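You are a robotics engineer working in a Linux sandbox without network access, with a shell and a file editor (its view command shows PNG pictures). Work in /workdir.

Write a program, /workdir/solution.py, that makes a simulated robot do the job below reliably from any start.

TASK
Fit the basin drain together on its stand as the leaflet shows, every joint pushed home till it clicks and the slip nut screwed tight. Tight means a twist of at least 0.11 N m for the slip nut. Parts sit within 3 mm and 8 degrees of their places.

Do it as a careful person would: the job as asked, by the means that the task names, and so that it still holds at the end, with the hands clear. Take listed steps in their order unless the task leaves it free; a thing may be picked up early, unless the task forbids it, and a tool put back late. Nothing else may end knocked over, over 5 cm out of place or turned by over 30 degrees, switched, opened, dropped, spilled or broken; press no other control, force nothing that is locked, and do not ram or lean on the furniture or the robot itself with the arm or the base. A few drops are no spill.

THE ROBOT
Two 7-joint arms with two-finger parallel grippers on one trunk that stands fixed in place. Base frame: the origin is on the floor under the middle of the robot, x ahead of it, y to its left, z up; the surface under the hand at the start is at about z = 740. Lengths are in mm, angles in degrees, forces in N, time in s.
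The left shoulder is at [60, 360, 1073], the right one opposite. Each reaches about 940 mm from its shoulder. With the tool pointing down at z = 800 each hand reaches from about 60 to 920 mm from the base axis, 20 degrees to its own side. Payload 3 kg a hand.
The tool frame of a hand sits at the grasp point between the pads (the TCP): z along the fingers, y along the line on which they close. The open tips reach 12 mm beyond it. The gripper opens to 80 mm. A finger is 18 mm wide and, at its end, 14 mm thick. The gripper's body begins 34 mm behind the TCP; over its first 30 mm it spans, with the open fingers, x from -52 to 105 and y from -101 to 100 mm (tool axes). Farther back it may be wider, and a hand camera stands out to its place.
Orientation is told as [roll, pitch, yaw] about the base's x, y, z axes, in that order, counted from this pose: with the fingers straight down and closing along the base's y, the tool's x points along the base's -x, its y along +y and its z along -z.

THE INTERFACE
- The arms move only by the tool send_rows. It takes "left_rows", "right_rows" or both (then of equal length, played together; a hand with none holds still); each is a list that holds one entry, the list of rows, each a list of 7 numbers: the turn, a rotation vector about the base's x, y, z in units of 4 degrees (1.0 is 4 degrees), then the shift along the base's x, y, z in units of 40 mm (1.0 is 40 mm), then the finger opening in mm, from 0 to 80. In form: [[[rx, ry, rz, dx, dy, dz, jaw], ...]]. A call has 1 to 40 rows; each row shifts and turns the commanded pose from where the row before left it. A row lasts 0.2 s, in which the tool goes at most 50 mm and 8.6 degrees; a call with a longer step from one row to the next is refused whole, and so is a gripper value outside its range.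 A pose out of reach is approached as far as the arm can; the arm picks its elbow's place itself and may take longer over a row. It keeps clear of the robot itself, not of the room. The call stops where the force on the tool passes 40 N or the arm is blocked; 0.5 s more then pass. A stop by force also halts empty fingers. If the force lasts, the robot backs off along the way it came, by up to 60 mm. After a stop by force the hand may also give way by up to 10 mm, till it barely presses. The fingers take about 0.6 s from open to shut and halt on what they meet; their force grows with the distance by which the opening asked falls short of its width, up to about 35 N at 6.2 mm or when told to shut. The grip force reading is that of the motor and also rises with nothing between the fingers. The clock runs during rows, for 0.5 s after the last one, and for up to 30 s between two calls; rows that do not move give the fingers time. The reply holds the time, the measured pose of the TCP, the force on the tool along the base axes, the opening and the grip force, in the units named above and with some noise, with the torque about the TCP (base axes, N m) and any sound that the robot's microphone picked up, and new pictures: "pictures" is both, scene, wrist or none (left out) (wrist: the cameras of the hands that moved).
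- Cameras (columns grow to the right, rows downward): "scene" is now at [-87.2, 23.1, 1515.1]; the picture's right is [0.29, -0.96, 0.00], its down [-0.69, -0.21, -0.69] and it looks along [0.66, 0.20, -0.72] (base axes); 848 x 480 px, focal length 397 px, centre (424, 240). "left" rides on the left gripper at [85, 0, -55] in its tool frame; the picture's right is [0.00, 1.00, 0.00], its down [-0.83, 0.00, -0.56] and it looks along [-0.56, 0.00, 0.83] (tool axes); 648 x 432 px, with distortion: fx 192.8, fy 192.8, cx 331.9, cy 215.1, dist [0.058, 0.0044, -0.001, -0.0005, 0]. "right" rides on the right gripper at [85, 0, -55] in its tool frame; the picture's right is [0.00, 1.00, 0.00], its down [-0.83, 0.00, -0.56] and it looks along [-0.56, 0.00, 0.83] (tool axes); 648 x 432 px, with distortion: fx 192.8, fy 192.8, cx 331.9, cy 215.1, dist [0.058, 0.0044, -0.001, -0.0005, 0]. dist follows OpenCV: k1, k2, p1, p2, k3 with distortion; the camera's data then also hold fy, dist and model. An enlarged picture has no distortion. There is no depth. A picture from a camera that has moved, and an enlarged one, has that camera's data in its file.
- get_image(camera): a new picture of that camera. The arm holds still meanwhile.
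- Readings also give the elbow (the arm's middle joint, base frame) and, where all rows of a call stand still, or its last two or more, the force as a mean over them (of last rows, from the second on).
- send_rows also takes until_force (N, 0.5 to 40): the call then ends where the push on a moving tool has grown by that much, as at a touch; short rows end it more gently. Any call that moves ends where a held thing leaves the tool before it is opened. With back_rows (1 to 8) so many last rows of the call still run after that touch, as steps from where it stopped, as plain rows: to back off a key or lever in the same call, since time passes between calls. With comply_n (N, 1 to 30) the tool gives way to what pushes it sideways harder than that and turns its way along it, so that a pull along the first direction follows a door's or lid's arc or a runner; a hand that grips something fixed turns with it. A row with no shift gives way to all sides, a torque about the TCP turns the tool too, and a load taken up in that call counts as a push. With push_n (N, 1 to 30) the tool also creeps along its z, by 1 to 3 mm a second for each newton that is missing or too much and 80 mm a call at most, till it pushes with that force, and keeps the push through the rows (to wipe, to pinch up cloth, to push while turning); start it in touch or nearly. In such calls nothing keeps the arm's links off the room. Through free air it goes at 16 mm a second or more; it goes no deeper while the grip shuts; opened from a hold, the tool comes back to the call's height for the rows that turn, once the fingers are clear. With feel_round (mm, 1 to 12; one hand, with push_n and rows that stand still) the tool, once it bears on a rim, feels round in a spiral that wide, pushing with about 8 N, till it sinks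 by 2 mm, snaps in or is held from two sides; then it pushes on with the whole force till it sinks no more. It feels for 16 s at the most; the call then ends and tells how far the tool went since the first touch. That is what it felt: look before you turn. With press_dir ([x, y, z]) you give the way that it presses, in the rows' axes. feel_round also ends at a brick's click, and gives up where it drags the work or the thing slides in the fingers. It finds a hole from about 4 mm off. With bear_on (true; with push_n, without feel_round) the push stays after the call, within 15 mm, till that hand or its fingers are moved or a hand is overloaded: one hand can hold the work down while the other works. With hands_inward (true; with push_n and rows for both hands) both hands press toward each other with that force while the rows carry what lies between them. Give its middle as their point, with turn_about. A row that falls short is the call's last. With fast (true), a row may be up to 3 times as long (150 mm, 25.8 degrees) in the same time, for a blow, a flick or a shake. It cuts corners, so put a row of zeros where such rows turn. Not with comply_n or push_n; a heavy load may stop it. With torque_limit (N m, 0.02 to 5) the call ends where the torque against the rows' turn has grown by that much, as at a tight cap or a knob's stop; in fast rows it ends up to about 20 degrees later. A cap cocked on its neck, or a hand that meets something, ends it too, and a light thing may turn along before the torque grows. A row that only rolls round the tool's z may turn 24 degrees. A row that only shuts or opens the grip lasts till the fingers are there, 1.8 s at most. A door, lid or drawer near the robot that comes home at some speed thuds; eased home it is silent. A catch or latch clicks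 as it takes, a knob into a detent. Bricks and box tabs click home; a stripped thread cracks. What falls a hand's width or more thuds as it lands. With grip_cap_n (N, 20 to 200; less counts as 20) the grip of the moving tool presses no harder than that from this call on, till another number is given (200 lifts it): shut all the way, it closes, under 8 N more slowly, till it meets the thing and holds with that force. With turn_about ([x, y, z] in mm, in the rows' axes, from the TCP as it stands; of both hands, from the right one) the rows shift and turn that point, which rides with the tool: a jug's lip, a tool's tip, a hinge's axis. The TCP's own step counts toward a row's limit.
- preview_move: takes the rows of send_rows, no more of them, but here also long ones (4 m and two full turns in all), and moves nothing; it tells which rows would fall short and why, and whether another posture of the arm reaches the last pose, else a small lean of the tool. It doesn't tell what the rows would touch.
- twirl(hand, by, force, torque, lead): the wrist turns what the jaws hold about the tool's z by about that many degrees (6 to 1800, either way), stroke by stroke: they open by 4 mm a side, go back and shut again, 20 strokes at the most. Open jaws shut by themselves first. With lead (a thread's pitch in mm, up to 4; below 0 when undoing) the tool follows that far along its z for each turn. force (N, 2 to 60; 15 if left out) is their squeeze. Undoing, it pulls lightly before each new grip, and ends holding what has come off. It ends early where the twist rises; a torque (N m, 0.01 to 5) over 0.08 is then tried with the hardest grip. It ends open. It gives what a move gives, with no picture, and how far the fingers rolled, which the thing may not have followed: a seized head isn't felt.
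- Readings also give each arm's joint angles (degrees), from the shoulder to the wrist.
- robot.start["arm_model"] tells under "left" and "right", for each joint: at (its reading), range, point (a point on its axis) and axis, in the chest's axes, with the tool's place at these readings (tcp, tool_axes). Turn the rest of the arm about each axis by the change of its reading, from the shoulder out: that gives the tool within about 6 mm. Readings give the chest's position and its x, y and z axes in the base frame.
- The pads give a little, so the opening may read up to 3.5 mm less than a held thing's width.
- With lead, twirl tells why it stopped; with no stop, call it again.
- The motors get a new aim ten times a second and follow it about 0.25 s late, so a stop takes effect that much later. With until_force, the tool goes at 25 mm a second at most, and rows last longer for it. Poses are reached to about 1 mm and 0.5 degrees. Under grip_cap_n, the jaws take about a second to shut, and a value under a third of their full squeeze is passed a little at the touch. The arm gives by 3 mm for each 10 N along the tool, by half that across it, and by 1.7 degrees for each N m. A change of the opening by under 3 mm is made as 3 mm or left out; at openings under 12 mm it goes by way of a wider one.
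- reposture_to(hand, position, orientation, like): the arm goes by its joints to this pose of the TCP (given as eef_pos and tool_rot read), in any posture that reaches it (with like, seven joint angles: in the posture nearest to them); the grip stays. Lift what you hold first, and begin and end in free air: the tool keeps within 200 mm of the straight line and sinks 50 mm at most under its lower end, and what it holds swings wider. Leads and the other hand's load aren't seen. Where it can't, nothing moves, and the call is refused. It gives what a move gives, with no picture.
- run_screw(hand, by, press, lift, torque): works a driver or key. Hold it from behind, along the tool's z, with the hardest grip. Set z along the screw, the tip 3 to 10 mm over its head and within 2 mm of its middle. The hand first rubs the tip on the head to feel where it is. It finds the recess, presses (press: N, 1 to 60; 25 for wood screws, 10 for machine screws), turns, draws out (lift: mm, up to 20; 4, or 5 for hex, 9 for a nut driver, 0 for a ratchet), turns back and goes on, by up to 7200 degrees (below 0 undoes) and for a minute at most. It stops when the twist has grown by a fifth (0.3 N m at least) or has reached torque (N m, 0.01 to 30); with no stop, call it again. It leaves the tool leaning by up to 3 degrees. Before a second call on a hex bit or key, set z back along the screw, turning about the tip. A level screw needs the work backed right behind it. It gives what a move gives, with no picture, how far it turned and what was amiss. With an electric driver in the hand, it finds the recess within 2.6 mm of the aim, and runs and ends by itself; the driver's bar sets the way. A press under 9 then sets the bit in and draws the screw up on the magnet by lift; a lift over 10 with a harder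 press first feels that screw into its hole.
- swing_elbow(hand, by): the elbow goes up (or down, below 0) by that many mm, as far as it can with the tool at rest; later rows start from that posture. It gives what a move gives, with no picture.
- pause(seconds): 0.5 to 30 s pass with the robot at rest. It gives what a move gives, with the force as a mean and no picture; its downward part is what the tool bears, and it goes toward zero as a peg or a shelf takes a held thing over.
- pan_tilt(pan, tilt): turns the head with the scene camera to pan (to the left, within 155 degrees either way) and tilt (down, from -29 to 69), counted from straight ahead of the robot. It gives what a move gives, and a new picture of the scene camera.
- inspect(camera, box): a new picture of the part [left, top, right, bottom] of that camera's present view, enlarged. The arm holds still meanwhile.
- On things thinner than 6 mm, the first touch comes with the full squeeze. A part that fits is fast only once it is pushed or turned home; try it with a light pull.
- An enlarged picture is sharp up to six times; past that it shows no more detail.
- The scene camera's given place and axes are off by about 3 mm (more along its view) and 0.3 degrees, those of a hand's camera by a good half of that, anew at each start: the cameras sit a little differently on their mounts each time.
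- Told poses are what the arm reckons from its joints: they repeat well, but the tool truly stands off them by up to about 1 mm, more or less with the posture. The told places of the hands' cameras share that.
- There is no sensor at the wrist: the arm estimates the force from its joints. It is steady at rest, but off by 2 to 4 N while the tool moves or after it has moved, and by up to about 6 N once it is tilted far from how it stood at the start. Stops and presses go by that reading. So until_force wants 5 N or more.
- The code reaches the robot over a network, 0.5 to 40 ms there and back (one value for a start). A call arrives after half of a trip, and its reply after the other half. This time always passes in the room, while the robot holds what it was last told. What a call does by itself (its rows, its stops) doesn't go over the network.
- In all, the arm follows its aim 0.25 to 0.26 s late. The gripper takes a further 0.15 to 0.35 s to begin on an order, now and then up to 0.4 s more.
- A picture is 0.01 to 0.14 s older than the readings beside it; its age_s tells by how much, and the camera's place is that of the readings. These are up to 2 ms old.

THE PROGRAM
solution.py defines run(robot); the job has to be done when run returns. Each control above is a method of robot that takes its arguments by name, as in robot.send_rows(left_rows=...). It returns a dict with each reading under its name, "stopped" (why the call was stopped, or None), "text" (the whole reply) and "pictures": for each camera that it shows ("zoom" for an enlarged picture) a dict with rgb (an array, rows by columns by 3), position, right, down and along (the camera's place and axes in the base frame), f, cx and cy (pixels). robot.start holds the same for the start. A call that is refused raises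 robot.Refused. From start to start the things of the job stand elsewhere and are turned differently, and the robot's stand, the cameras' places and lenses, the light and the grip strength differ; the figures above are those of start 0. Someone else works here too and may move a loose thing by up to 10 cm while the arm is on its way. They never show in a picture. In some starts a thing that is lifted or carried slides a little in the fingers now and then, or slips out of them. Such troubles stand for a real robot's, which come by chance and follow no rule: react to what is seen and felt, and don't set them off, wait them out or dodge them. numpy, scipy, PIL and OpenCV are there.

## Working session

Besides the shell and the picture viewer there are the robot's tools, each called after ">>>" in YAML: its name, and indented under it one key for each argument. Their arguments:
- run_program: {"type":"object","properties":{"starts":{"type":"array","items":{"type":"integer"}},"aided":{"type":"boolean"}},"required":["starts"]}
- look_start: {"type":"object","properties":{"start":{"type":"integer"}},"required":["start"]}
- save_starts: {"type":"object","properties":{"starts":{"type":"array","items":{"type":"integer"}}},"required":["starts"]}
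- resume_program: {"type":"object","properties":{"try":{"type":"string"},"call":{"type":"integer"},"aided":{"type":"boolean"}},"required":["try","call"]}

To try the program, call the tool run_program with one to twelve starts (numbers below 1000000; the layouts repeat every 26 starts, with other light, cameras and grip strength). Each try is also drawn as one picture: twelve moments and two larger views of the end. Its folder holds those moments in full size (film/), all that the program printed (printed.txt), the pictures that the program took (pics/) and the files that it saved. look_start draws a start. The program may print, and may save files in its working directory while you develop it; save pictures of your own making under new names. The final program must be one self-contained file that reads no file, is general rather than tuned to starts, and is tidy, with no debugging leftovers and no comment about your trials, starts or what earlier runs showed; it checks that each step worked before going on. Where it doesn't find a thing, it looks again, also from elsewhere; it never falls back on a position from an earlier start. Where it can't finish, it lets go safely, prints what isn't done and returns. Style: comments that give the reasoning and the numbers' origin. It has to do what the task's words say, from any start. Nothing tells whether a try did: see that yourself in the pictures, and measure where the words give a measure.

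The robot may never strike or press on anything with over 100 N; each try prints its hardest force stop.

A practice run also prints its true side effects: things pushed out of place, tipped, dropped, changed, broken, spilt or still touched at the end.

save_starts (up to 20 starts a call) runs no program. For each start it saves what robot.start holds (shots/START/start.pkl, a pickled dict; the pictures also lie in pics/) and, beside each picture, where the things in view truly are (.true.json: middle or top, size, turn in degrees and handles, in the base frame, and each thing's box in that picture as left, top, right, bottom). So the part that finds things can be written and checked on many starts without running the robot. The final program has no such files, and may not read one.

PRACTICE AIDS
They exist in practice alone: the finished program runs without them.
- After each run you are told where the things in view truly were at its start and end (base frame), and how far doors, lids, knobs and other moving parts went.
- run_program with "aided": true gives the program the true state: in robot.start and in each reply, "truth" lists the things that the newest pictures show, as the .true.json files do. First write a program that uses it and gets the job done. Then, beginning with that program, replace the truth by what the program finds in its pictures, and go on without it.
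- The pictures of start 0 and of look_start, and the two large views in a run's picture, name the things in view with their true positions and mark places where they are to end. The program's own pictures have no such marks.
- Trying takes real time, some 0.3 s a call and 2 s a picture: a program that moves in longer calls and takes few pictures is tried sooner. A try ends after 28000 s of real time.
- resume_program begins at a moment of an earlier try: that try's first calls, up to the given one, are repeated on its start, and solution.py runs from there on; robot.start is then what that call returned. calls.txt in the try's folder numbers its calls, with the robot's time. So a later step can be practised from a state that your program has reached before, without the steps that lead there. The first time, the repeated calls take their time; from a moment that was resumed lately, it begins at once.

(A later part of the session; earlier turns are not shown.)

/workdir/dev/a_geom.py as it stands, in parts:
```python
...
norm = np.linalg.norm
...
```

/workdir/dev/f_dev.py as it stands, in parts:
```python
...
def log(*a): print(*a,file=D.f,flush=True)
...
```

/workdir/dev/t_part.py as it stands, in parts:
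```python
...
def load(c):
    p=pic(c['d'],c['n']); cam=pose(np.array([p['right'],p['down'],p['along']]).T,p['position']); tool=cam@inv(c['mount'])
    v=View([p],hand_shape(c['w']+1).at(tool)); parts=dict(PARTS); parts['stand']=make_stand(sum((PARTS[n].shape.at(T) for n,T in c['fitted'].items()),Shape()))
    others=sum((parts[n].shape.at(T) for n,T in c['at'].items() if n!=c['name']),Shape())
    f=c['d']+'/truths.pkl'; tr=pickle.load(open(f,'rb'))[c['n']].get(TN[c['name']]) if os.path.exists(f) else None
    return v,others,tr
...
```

View /workdir/dev/m.png

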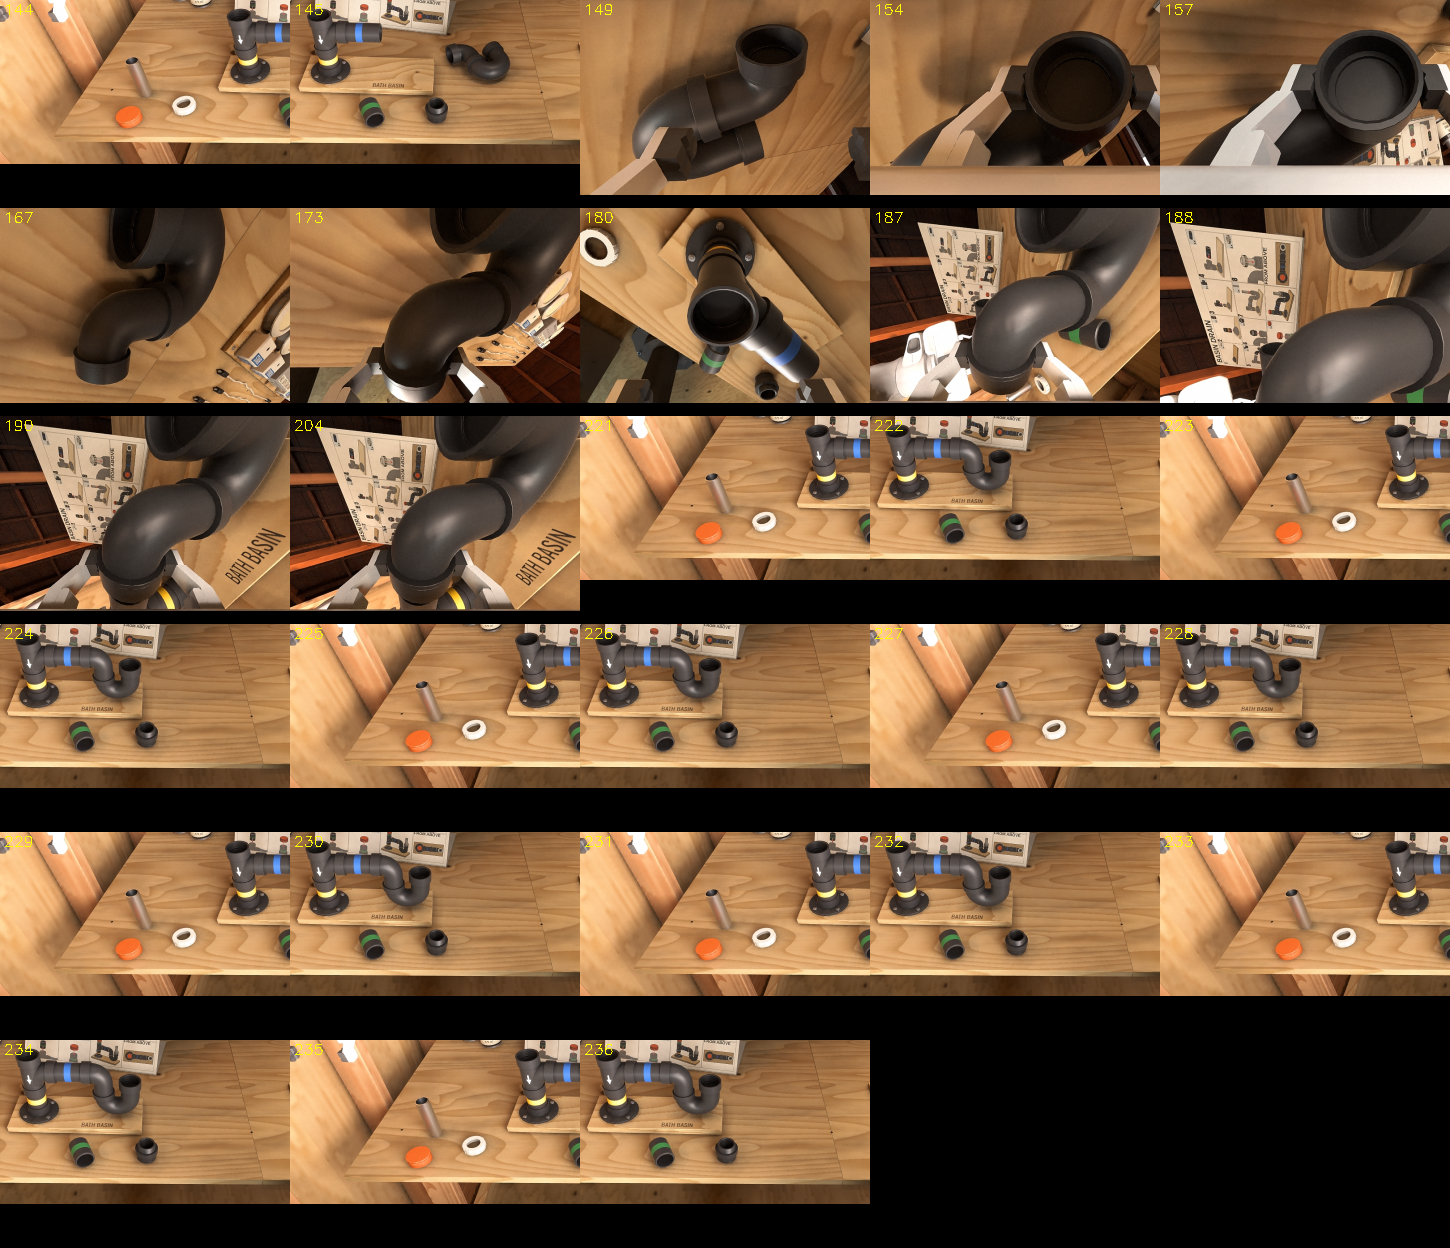

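```bash
cd /workdir/dev; sed -n 188,216p ../runs/042_start168/calls.txt | awk '{printf "%s@%s %s; ", $1,$2,substr($4,1,4)}'; echo; python3 - <<'E'
import json,glob,numpy as np
for run,a,b in (('042_start170',0,400),('042_start171',0,2000)):
    d='/workdir/runs/'+run
    calls=[l.split() for l in open(d+'/calls.txt')]
    ins=[int(c[0]) for c in calls if c[3]=='inspect']; fs=dict(zip(ins,sorted(glob.glob(d+'/pics/*_zoom.json'),key=lambda f:int(f.split('/')[-1].split('_')[0]))))
    M=np.array([[0,1,0],[-0.83,0,-0.56],[-0.56,0,0.83]]); out=[]
    for n,f in fs.items():
        p=json.load(open(f)); R=np.array([p['right'],p['down'],p['along']]).T@M; t=np.array(p['position'])-R@[85,0,-55]
        if p['along'][2]>-0.3: out.append('%d t%s z%s x%s along_z %.2f'%(n,t.round().astype(int).tolist(),R[:,2].round(1).tolist(),R[:,0].round(1).tolist(),p['along'][2]))
    print(run,len(out)); print('\n'.join(out[:4]+out[-3:]))
E
```

```text
188@343.4 insp; 189@350.5 send; 190@350.5 insp; 191@352.5 send; 192@353.2 send; 193@354.0 send; 194@357.1 send; 195@358.0 send; 196@358.8 send; 197@359.5 send; 198@363.2 send; 199@364.1 send; 200@364.8 send; 201@365.6 send; 202@370.8 send; 203@372.6 send; 204@372.7 insp; 205@374.6 send; 206@379.7 send; 207@381.8 send; 208@383.8 send; 209@385.9 send; 210@387.0 send; 211@387.8 send; 212@391.0 send; 213@393.3 send; 214@396.1 repo; 215@398.2 repo; 216@400.5 repo; 
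042_start170 10
27 t[827, 371, 948] z[0.0, -0.7, -0.7] x[-0.0, 0.7, -0.7] along_z -0.19
28 t[827, 371, 949] z[0.0, -0.7, -0.7] x[-0.0, 0.7, -0.7] along_z -0.19
30 t[828, 321, 873] z[0.0, -0.7, -0.7] x[-0.0, 0.7, -0.7] along_z -0.20
95 t[827, 321, 993] z[0.9, -0.4, -0.0] x[0.0, 0.0, -1.0] along_z 0.56
159 t[827, 319, 994] z[0.9, -0.4, 0.0] x[0.0, -0.0, -1.0] along_z 0.56
170 t[826, 320, 994] z[0.9, -0.4, 0.0] x[0.0, -0.0, -1.0] along_z 0.56
203 t[828, 321, 993] z[0.9, -0.5, 0.0] x[0.0, -0.0, -1.0] along_z 0.57
042_start171 19
238 t[784, 302, 996] z[0.1, -0.9, -0.5] x[-0.1, 0.5, -0.9] along_z 0.07
239 t[784, 302, 996] z[0.1, -0.9, -0.5] x[-0.1, 0.5, -0.9] along_z 0.07
248 t[845, 310, 996] z[0.1, -0.9, -0.5] x[-0.1, 0.5, -0.9] along_z 0.06
249 t[845, 310, 996] z[0.1, -0.9, -0.5] x[-0.1, 0.5, -0.9] along_z 0.06
596 t[587, 130, 906] z[0.9, 0.0, -0.4] x[0.0, -1.0, -0.0] along_z -0.30
597 t[587, 130, 906] z[0.9, 0.0, -0.4] x[0.0, -1.0, -0.0] along_z -0.30
599 t[759, 131, 893] z[0.9, 0.0, -0.4] x[0.0, -1.0, -0.0] along_z -0.29
```

```bash
cd /workdir/dev; python3 - <<'E'
import re,glob,numpy as np
rows=[]
for d in glob.glob('../runs/043_*'):
    t={int(l.split()[0]):float(l.split()[1]) for l in open(d+'/calls.txt')}
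    last={}; prev=None
    for l in open(d+'/log.txt'):
        m=re.match(r'  (\d+) (\w+) (\w) t\d+ .*?\[\s*([-\d.]+)\s+([-\d.]+)\s+([-\d.]+)\s*\] \[',l)
        if not m: continue
        n=int(m[1]); p=np.array([float(m[i]) for i in (4,5,6)])
        if m[2]=='repo' and prev==(n-1,'repo',m[3]) and n in t: rows.append((np.linalg.norm(p-last[m[3]]),t[n]-t[n-1]))
        last[m[3]]=p; prev=(n,m[2],m[3])
r=np.array(rows)
for a,b in ((0,20),(20,40),(40,60),(60,90),(90,130),(130,200),(200,300),(300,600)):
    k=(r[:,0]>=a)&(r[:,0]<b)
    if k.any(): print(a,b,k.sum(),np.percentile(r[k,1],[0,50,100]).round(1))
E
python3 sl.py '../runs/0[3-4]*' | tail -30
```

```text
0 20 1 [0.7 0.7 0.7]
40 60 10 [0.9 1.  2.5]
60 90 14 [1.5 2.2 2.9]
90 130 33 [1.2 2.  3.5]
130 200 58 [1.3 1.8 4.2]
200 300 129 [1.4 1.9 3.2]
300 600 26 [1.6 2.  3.5]
03010 tee grip+1 calls 1s pick [650 447 770] s [650 447 770] -> s [650 447 810] w0 lands [672 505 768]
03010 long grip+1 calls 2s pick [609 -23 805] s [609 -23 805] -> r [ 630 -210  860] w0 lands [622  15 764]
03014 tee grip+1 calls 1s pick [755 547 771] s [755 547 771] -> s [756 547 812] w6 lands [806 543 768]
03014 long grip+1 calls 1s pick [619   7 826] s [619   7 826] -> s [619   7 867] w25 lands [621   8 790]
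0302 shor grip+2 calls 3s pick [608 -90 767] s [608 -89 807] -> r [608 -89 807] w0 lands [819 -79 764]
0302 cap grip+2 calls 5s pick [602 631 758] s [603 631 798] -> r [699 522 891] w10 lands [692 536 750]
0303 tee grip+3 calls 8s pick [681 484 772] r [660 456 856] -> r [616 453 886] w20 lands [626 462 795]
03053 trap grip+7 calls 15s pick [727 237 891] s [731 197 892] -> r [720 186 940] w4 lands [833 219 778]
0309 medi grip+1 calls 2s pick [599 390 845] s [599 390 845] -> r [586 377 983] w0 lands [600 390 778]
031119 trap grip+2 calls 4s pick [857 -97 775] s [856 -97 814] -> r [757 -61 806] w8 lands [ 729 -131  769]
031120 slip grip+1 calls 2s pick [760 634 797] s [760 634 797] -> r [747 628 847] w0 lands [753 626 748]
032120 long grip+2 calls 4s pick [641   0 767] s [641   0 807] -> r [ 677 -113  835] w0 lands [608  24 764]
032133 long grip+1 calls 1s pick [736 102 983] s [736 102 983] -> s [ 745   90 1031] w0 lands [915  82 763]
034133 long grip+1 calls 1s pick [ 817 -128  766] s [ 817 -128  766] -> s [ 817 -128  805] w20 lands [815 -90 764]
035143 medi grip+2 calls 3s pick [633 352 765] s [633 352 805] -> r [649 355 846] w10 lands [629 347 764]
035144 shor grip+2 calls 4s pick [648  85 766] s [648  85 806] -> r [575  88 873] w8 lands [652 102 764]
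038147 tee grip+1 calls 1s pick [584 359 843] s [584 359 843] -> s [585 359 883] w37 lands [586 298 778]
038154 tee grip+1 calls 1s pick [884 413 770] s [884 413 770] -> s [884 414 810] w0 lands [857 459 769]
040159 tee grip+1 calls 4s pick [621 452 884] s [621 452 884] -> r [765 371 940] w0 lands [622 456 795]
041159 shor grip+3 calls 5s pick [609  54 787] r [602  58 936] -> r [670 114 968] w2 lands [558  47 764]
043168 trap grip+1 calls 1s pick [854 -39 775] s [854 -39 775] -> s [854 -38 815] w14 lands [ 847 -114  768]
043175 tee grip+1 calls 4s pick [795 547 810] s [795 547 810] -> r [715 485 884] w0 lands [838 587 769]
043176 slip grip+3 calls 6s pick [617 546 755] r [617 546 905] -> r [690 448 936] w0 lands [682 463 748]
```

```bash
cd /workdir/dev; grep -h "left the" ../runs/0[3-4]*/log.txt | sed -E 's/.* w([0-9.]+).*\[(.stopped[^]]*|.[^]]*left the[^]]*)\].*/\1 \2/' | cut -c1-220 | sort | uniq -c | sort -rn | head -12; grep -h -A1 "left the" ../runs/043*/log.txt | cut -c1-260 | head
```

```text
      2 0.0 'stopped in row 4 (left hand): the held thing left the tool'
      1 9.9 'stopped (left hand): the held thing left the tool'
      1 8.1 'heard: thud', 'stopped (left hand): the held thing left the tool'
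      1 7.8 'stopped (right hand): the held thing left the tool'
      1 6.5 'stopped in row 4 (left hand): the held thing left the tool'
      1 46.3 'stopped in row 4 (left hand): the held thing left the tool'
      1 46.0 'heard: snap', 'stopped in row 8 (right hand): the held thing left the tool'
      1 45.1 'stopped in row 4 (left hand): the held thing left the tool'
      1 42.0 'stopped in row 4 (left hand): the held thing left the tool'
      1 4.4 'heard: thud', 'stopped (right hand): the held thing left the tool'
      1 38.1 'stopped in row 4 (left hand): the held thing left the tool'
      1 38.0 'stopped in row 4 (right hand): the held thing left the tool'
  130 send r t259  [854.4 -38.6 815.9] [ 22.7  -6.8 -69.4] F [-1.5  0.7 -0.2] w14.1 ['stopped in row 4 (right hand): the held thing left the tool'] trap [847, -114, 768] y-159.0 t90 | stan [792, 184, 763] y-92.0 t0
TROUBLE 130 the part slipped out of the fingers
--
  44 send l t101  [795.8 547.7 810. ] [  -0.1    0.2 -165. ] F [-0.8 -0.1 -0.9] w46.3 ['stopped in row 4 (left hand): the held thing left the tool'] tee [838, 587, 769] y100.0 t90 | stan [742, 228, 763] y-80.0 t0
hold tee v045 0.16 best 0.36 n12 moved [0. 0. 0.] [0. 0. 0.] [836.  576.4 807.3] err[ -2.  -10.6  38.3]
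--
  245 repo l t441  [690.  448.9 936.7] [0.3 0.4 8.7] F [ 0.  -0.3  0.4] w0.0 dq59 ['heard: thud', 'stopped (left hand): the held thing left the tool'] slip [682, 463, 748] y61.0 t0 | stan [770, 203, 763] y-107.0 t0
TROUBLE 245 the part slipped out of the fingers
```

```bash
cd /workdir/dev; grep -B4 -A6 "w46.0.*left the" ../runs/0[3-4]*/log.txt | cut -c1-250; grep -A4 -E "w(45.1|42.0|38.1|38.0).*left the" ../runs/0[3-4]*/log.txt | cut -c1-230 | sed 's/..\/runs\///; s/log.txt//'
```

```text
../runs/038_start147/log.txt-  184 send r t331  [784.2 131.4 892.8] [-67.3   5.7  94.7] F [-3.3  3.4  0.8] w56.0  
../runs/038_start147/log.txt-  185 send r t338 {'until_force': 6} [776.5 150.4 892.4] [-67.3   5.5  95.1] F [-0.2  2.5  1.8] w56.0 ['stopped in row 31 (right hand): FORCE'] trap [804, 92, 838] y155.0 t91 | stan [772, 186, 763] y-72.0 t0
../runs/038_start147/log.txt-dip trap off [-1.2 -0.4  0.5] short 3.8
../runs/038_start147/log.txt-  186 send r t340 {'push_n': 18} [775.7 159.6 892.1] [-67.5   5.9  94.2] F [  4.5 -14.9   1.8] w56.0  trap [803, 100, 839] y-164.0 t90 | stan [772, 193, 763] y-72.0 t0
../runs/038_start147/log.txt:  187 send r t342 {'push_n': 30} [764.  188.1 893.7] [-67.7   5.7  95.3] F [0.1 7.1 1.8] w46.0 ['heard: snap', 'stopped in row 8 (right hand): the held thing left the tool'] trap [804, 102, 839] y-161.0 t90 | stan [773, 1
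../runs/038_start147/log.txt-  188 send r t344 {'push_n': 5} [764.3 191.9 893.8] [-67.6   5.9  94.9] F [-1.5 -6.2  1.7] w46.0  trap [804, 105, 839] y-164.0 t90 | stan [773, 197, 763] y-71.0 t0
../runs/038_start147/log.txt-  189 send r t345  [762.3 196.  893.9] [-67.6   5.9  94.9] F [-2.   1.8  2.7] w62.0  
../runs/038_start147/log.txt-  190 send r t347  [715.8 193.7 912.5] [-67.7   5.8  95.1] F [-1.7  3.   3. ] w62.0  
../runs/038_start147/log.txt-  191 repo r t350  [ 728.1 -193.2 1136.2] [-38.3 -12.3  32.2] F [-1.8  1.2  1.1] w62.0 dq0  
../runs/038_start147/log.txt-  192 repo r t351  [ 449.7 -329.  1200.5] [-0.1 -0.3 -0.2] F [0.2 0.6 0.4] w62.0 dq0  
../runs/038_start147/log.txt-  193 repo r t353  [ 450.1 -330.  1149.8] [-0.1 -0.1 -0.2] F [-0.4  1.3  0.1] w62.0 dq0  
030_start10/:  129 send r t206  [609.9 -23.5 805.9] [  -0.1   44.7 -109.6] F [ 2.6 -1.4 -0.4] w38.0 ['stopped in row 4 (right hand): the held thing left the tool'] long [622, 15, 764] y-20.0 t90 | stan [769, 233, 76
030_start10/-hold long pipe v130 0.15 best 0.75 n10 moved [-25.7   0.4  32.5] [-0.6 -0.4  0.6] [624.7  17.4 762.2] err[ 2.7  2.4 -1.8]
030_start10/-  131 repo r t208  [ 630.7 -210.3  860. ] [   0.1   44.7 -109.5] F [ 2.2 -0.8 -1.1] w0.0 dq0  
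030_start10/-TROUBLE 131 the part slipped out of the fingers
030_start10/-  132 repo r t209  [ 565.1 -223.6 1036.8] [ 24.2  20.6 -39.3] F [ 3.1 -1.1  0.3] w0.0 dq2  
--
030_start9/:  20 send l t45  [599.3 390.9 845.1] [   0.4   15.  -135.2] F [-0.6 -0.1  0. ] w38.1 ['stopped in row 4 (left hand): the held thing left the tool'] medi [600, 390, 778] y-74.0 t0 | stan [741, 183, 763] y
030_start9/-hold medium pipe v021 0.42 best 0.81 n10 moved [-11.4   0.5  38.8] [-0.1 -0.2 -0. ] [599.9 389.5 777.2] err[-0.1 -0.5 -0.8]
030_start9/-  22 repo l t47  [586.  377.6 983. ] [   0.5   15.1 -135.2] F [-0.7 -0.2  0.8] w0.0 dq3  
030_start9/-TROUBLE 22 the part slipped out of the fingers
030_start9/-  23 repo l t50  [ 450.4  479.9 1169.9] [-0.1 -0.2  0. ] F [-0.1  0.8  0.6] w0.0 dq0  
--
031_start120/:  545 send l t831  [760.9 634.5 797. ] [ -0.3 -15.2  45.1] F [-1.4  0.   0.9] w42.0 ['stopped in row 4 (left hand): the held thing left the tool'] slip [753, 626, 748] y-155.0 t0 | stan [818, 178, 763]
031_start120/-hold slip nut v546 0.14 best 0.22 n18 moved [0. 0. 0.] [0. 0. 0.] [761.5 634.6 788.3] err[ 8.5  8.6 40.3]
031_start120/-  547 repo l t833  [747.7 628.6 847. ] [ -0.3 -15.3  45.1] F [-1.3 -0.9  1.3] w0.0 dq0  
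031_start120/-TROUBLE 547 the part slipped out of the fingers
031_start120/-  548 repo l t835  [ 634.7  568.4 1057.8] [ 2.6 -7.6 23.9] F [-0.4  0.6 -0.2] w0.0 dq1  
--
040_start159/:  78 send l t152  [621.5 452.  884.3] [   0.2    0.1 -105.8] F [-0.4  0.6 -1.3] w45.1 ['stopped in row 4 (left hand): the held thing left the tool'] tee [622, 456, 795] y90.0 t0 | stan [725, 187, 763] 
040_start159/-hold tee v079 0.36 best 0.62 n12 moved [0. 0. 0.] [0. 0. 0.] [622.  469.6 834.6] err[ 0.  13.6 39.6]
040_start159/-  80 repo l t156  [765.6 371.2 940.1] [ -0.1   0.1 -15.6] F [-1.7  0.8  0. ] w0.0 dq0  
040_start159/-TROUBLE 80 the part slipped out of the fingers
040_start159/-  81 repo l t158  [ 629.9  449.8 1098.4] [-0.1  0.  -7.9] F [ 0.5  0.3 -0.1] w0.0 dq3  
```

```bash
cd /workdir/dev; cat mkd.sh; cat > ../solution.py <<'E'
def run(robot):
    s=robot.start
    print([l for l in s['text'].split('\n') if not l.startswith(('chest','head','left_j','right_j','left_e','truth','left_m','left joints','right joints'))])
    print([(t['name'],t['centre'],t['yaw'],t['tilt']) for t in s.get('truth') or [] if 'trap' in t['name'] or 'long' in t['name'] or 'stand' in t['name']])
E
```

```text
#!/bin/bash
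# mkd.sh [state.pkl] [extra.py] : dev build
cd /workdir/dev; cat a_geom.py b_arm.py c_vision.py d_plan.py e_job.py f_dev.py > ../solution.py
for a in "$@"; do case $a in *.pkl) n=${a##*_}; echo "STATE='$(base64 -w0 $a)'; CALL=${n%.pkl}" >> ../solution.py;; *) cat $a >> ../solution.py;; esac; done
python3 -m py_compile ../solution.py
```

>>> resume_program:
  try: "042_start168"
  call: 209
  aided: true

```text
start 168: the program ran to its end; ended at 386 s after 0 calls; force stops 0; side effects: drain tee is still touched; drain trap is still touched; picture: runs/044_start168/film.png
truly, at the start (base frame, mm): drain stand middle [791.0, 182.0, 763.0], turned -92.0 degrees; chrome tailpiece middle [726.0, 545.0, 795.0], turned 174.0 degrees; medium drain pipe middle [667.0, 262.0, 764.0], turned 64.0 degrees; sanitary tee middle [812.0, 450.0, 768.0], turned 85.0 degrees; long drain pipe middle [665.0, -114.0, 764.0], turned -72.0 degrees; drain trap middle [837.0, -118.0, 769.0], turned -157.0 degrees; trap adapter middle [650.0, 3.0, 763.0], turned 123.0 degrees; slip nut middle [676.0, 430.0, 748.0], turned -129.0 degrees; short drain pipe middle [640.0, 159.0, 764.0], turned 109.0 degrees; test cap middle [634.0, 550.0, 750.0], turned 31.0 degrees
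truly, at the end (base frame, mm): drain stand middle [793.0, 194.0, 763.0], turned -91.0 degrees; chrome tailpiece middle [726.0, 545.0, 795.0], turned 174.0 degrees; medium drain pipe middle [795.0, 296.0, 807.0], turned 118.0 degrees; sanitary tee middle [795.0, 280.0, 882.0], turned -91.0 degrees; long drain pipe middle [793.0, 202.0, 889.0], turned 179.0 degrees; drain trap middle [791.0, 97.0, 839.0], turned 56.0 degrees; trap adapter middle [650.0, 3.0, 763.0], turned 123.0 degrees; slip nut middle [676.0, 430.0, 748.0], turned -129.0 degrees; short drain pipe middle [640.0, 159.0, 764.0], turned 109.0 degrees; test cap middle [634.0, 550.0, 750.0], turned 31.0 degrees; leaflet middle [1117.0, 165.0, 873.0], turned -101.0 degrees
['t: 385.9', 'left_tool_rot: [-0.2, 0.5, -136.3]', 'left_ft_force: [-2.3, 16.5, -1.6]', 'left_grip_width: 55.0', 'left_grip_force: 42.6', 'right_eef_pos: [790.4, 168.1, 890.1]', 'right_tool_rot: [-64.2, 3.4, 84.1]', 'right_ft_force: [4.5, -6.2, 1.2]', 'right_mean force: [3.72, -7.48, 1.49]', 'right_moment: [-0.16, -0.11, -0.56]', 'right_grip_width: 56.1', 'right_grip_force: 42.0', 'right_elbow: [298.8, -158.0, 981.0]']
[('drain stand', [793.0, 194.0, 763.0], -91.0, 0), ('long drain pipe', [793.0, 202.0, 889.0], 179.0, 90), ('drain trap', [791.0, 97.0, 839.0], 57.0, 90), ('trap adapter', [650.0, 3.0, 763.0], 123.0, 0)]
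```

```bash
cd /workdir/dev
diff bak3/a_geom.py a_geom.py; diff bak3/e_job.py e_job.py; ls ../runs | tail -3; cp final_v2.py /tmp/keep_final_v2.py
```

```text
321c321
<     holds = [(z * EZ, EZ, 54.6) for z in (29.5, 31.5)] + [(z * EZ, EZ, 42.8) for z in (43.5, 45.5)]
---
>     holds = [(z * EZ, EZ, width) for z, width in ((7, 48.2), (29.5, 54.6), (31.5, 54.6), (43.5, 42.8), (45.5, 42.8))]
043_start175
043_start176
044_start168
```

>>> resume_program:
  try: "042_start168"
  call: 210
  aided: true

```text
start 168: the program ran to its end; ended at 387 s after 0 calls; force stops 0; side effects: drain tee is still touched; picture: runs/045_start168/film.png
truly, at the start (base frame, mm): drain stand middle [791.0, 182.0, 763.0], turned -92.0 degrees; chrome tailpiece middle [726.0, 545.0, 795.0], turned 174.0 degrees; medium drain pipe middle [667.0, 262.0, 764.0], turned 64.0 degrees; sanitary tee middle [812.0, 450.0, 768.0], turned 85.0 degrees; long drain pipe middle [665.0, -114.0, 764.0], turned -72.0 degrees; drain trap middle [837.0, -118.0, 769.0], turned -157.0 degrees; trap adapter middle [650.0, 3.0, 763.0], turned 123.0 degrees; slip nut middle [676.0, 430.0, 748.0], turned -129.0 degrees; short drain pipe middle [640.0, 159.0, 764.0], turned 109.0 degrees; test cap middle [634.0, 550.0, 750.0], turned 31.0 degrees
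truly, at the end (base frame, mm): drain stand middle [793.0, 187.0, 763.0], turned -91.0 degrees; chrome tailpiece middle [726.0, 545.0, 795.0], turned 174.0 degrees; medium drain pipe middle [795.0, 290.0, 807.0], turned 118.0 degrees; sanitary tee middle [795.0, 273.0, 882.0], turned -92.0 degrees; long drain pipe middle [793.0, 195.0, 889.0], turned 178.0 degrees; drain trap middle [790.0, 90.0, 839.0], turned 58.0 degrees; trap adapter middle [650.0, 3.0, 763.0], turned 123.0 degrees; slip nut middle [676.0, 430.0, 748.0], turned -129.0 degrees; short drain pipe middle [640.0, 159.0, 764.0], turned 109.0 degrees; test cap middle [634.0, 550.0, 750.0], turned 31.0 degrees; leaflet middle [1117.0, 165.0, 873.0], turned -101.0 degrees
['t: 387.0', 'left_tool_rot: [-0.1, 0.4, -136.6]', 'left_ft_force: [-3.6, 4.6, -2.0]', 'left_grip_width: 55.0', 'left_grip_force: 42.5', 'right_eef_pos: [785.6, 173.9, 890.1]', 'right_tool_rot: [-64.2, 3.3, 84.5]', 'right_ft_force: [-1.0, 4.3, -1.4]', 'right_mean force: [0.16, 1.22, -1.32]', 'right_moment: [-0.4, -0.37, -0.37]', 'right_grip_width: 72.2', 'right_grip_force: 0.0', 'right_elbow: [299.8, -139.0, 1069.0]']
[('drain stand', [793.0, 187.0, 763.0], -91.0, 0), ('long drain pipe', [793.0, 195.0, 889.0], 178.0, 90), ('drain trap', [790.0, 90.0, 839.0], 59.0, 90), ('trap adapter', [650.0, 3.0, 763.0], 123.0, 0)]
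```

>>> resume_program:
  try: "042_start168"
  call: 211
  aided: false

```text
start 168: the program ran to its end; ended at 388 s after 0 calls; force stops 0; side effects: drain tee is still touched; picture: runs/046_start168/film.png
truly, at the start (base frame, mm): drain stand middle [791.0, 182.0, 763.0], turned -92.0 degrees; chrome tailpiece middle [726.0, 545.0, 795.0], turned 174.0 degrees; medium drain pipe middle [667.0, 262.0, 764.0], turned 64.0 degrees; sanitary tee middle [812.0, 450.0, 768.0], turned 85.0 degrees; long drain pipe middle [665.0, -114.0, 764.0], turned -72.0 degrees; drain trap middle [837.0, -118.0, 769.0], turned -157.0 degrees; trap adapter middle [650.0, 3.0, 763.0], turned 123.0 degrees; slip nut middle [676.0, 430.0, 748.0], turned -129.0 degrees; short drain pipe middle [640.0, 159.0, 764.0], turned 109.0 degrees; test cap middle [634.0, 550.0, 750.0], turned 31.0 degrees
truly, at the end (base frame, mm): drain stand middle [793.0, 187.0, 763.0], turned -91.0 degrees; chrome tailpiece middle [726.0, 545.0, 795.0], turned 174.0 degrees; medium drain pipe middle [795.0, 290.0, 807.0], turned 118.0 degrees; sanitary tee middle [795.0, 273.0, 882.0], turned -92.0 degrees; long drain pipe middle [793.0, 195.0, 889.0], turned 178.0 degrees; drain trap middle [790.0, 90.0, 839.0], turned 62.0 degrees; trap adapter middle [650.0, 3.0, 763.0], turned 123.0 degrees; slip nut middle [676.0, 430.0, 748.0], turned -129.0 degrees; short drain pipe middle [640.0, 159.0, 764.0], turned 109.0 degrees; test cap middle [634.0, 550.0, 750.0], turned 31.0 degrees; leaflet middle [1117.0, 165.0, 873.0], turned -101.0 degrees
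['t: 388.2', 'left_tool_rot: [-0.1, 0.4, -136.6]', 'left_ft_force: [-3.3, 4.9, -2.1]', 'left_grip_width: 55.0', 'left_grip_force: 42.9', 'right_eef_pos: [741.7, 178.9, 911.7]', 'right_tool_rot: [-64.1, 3.3, 84.7]', 'right_ft_force: [-1.4, 2.3, -0.6]', 'right_moment: [-0.26, -0.31, -0.36]', 'right_grip_width: 72.2', 'right_grip_force: 0.0', 'right_elbow: [271.1, -123.1, 1149.0]']
[]
```

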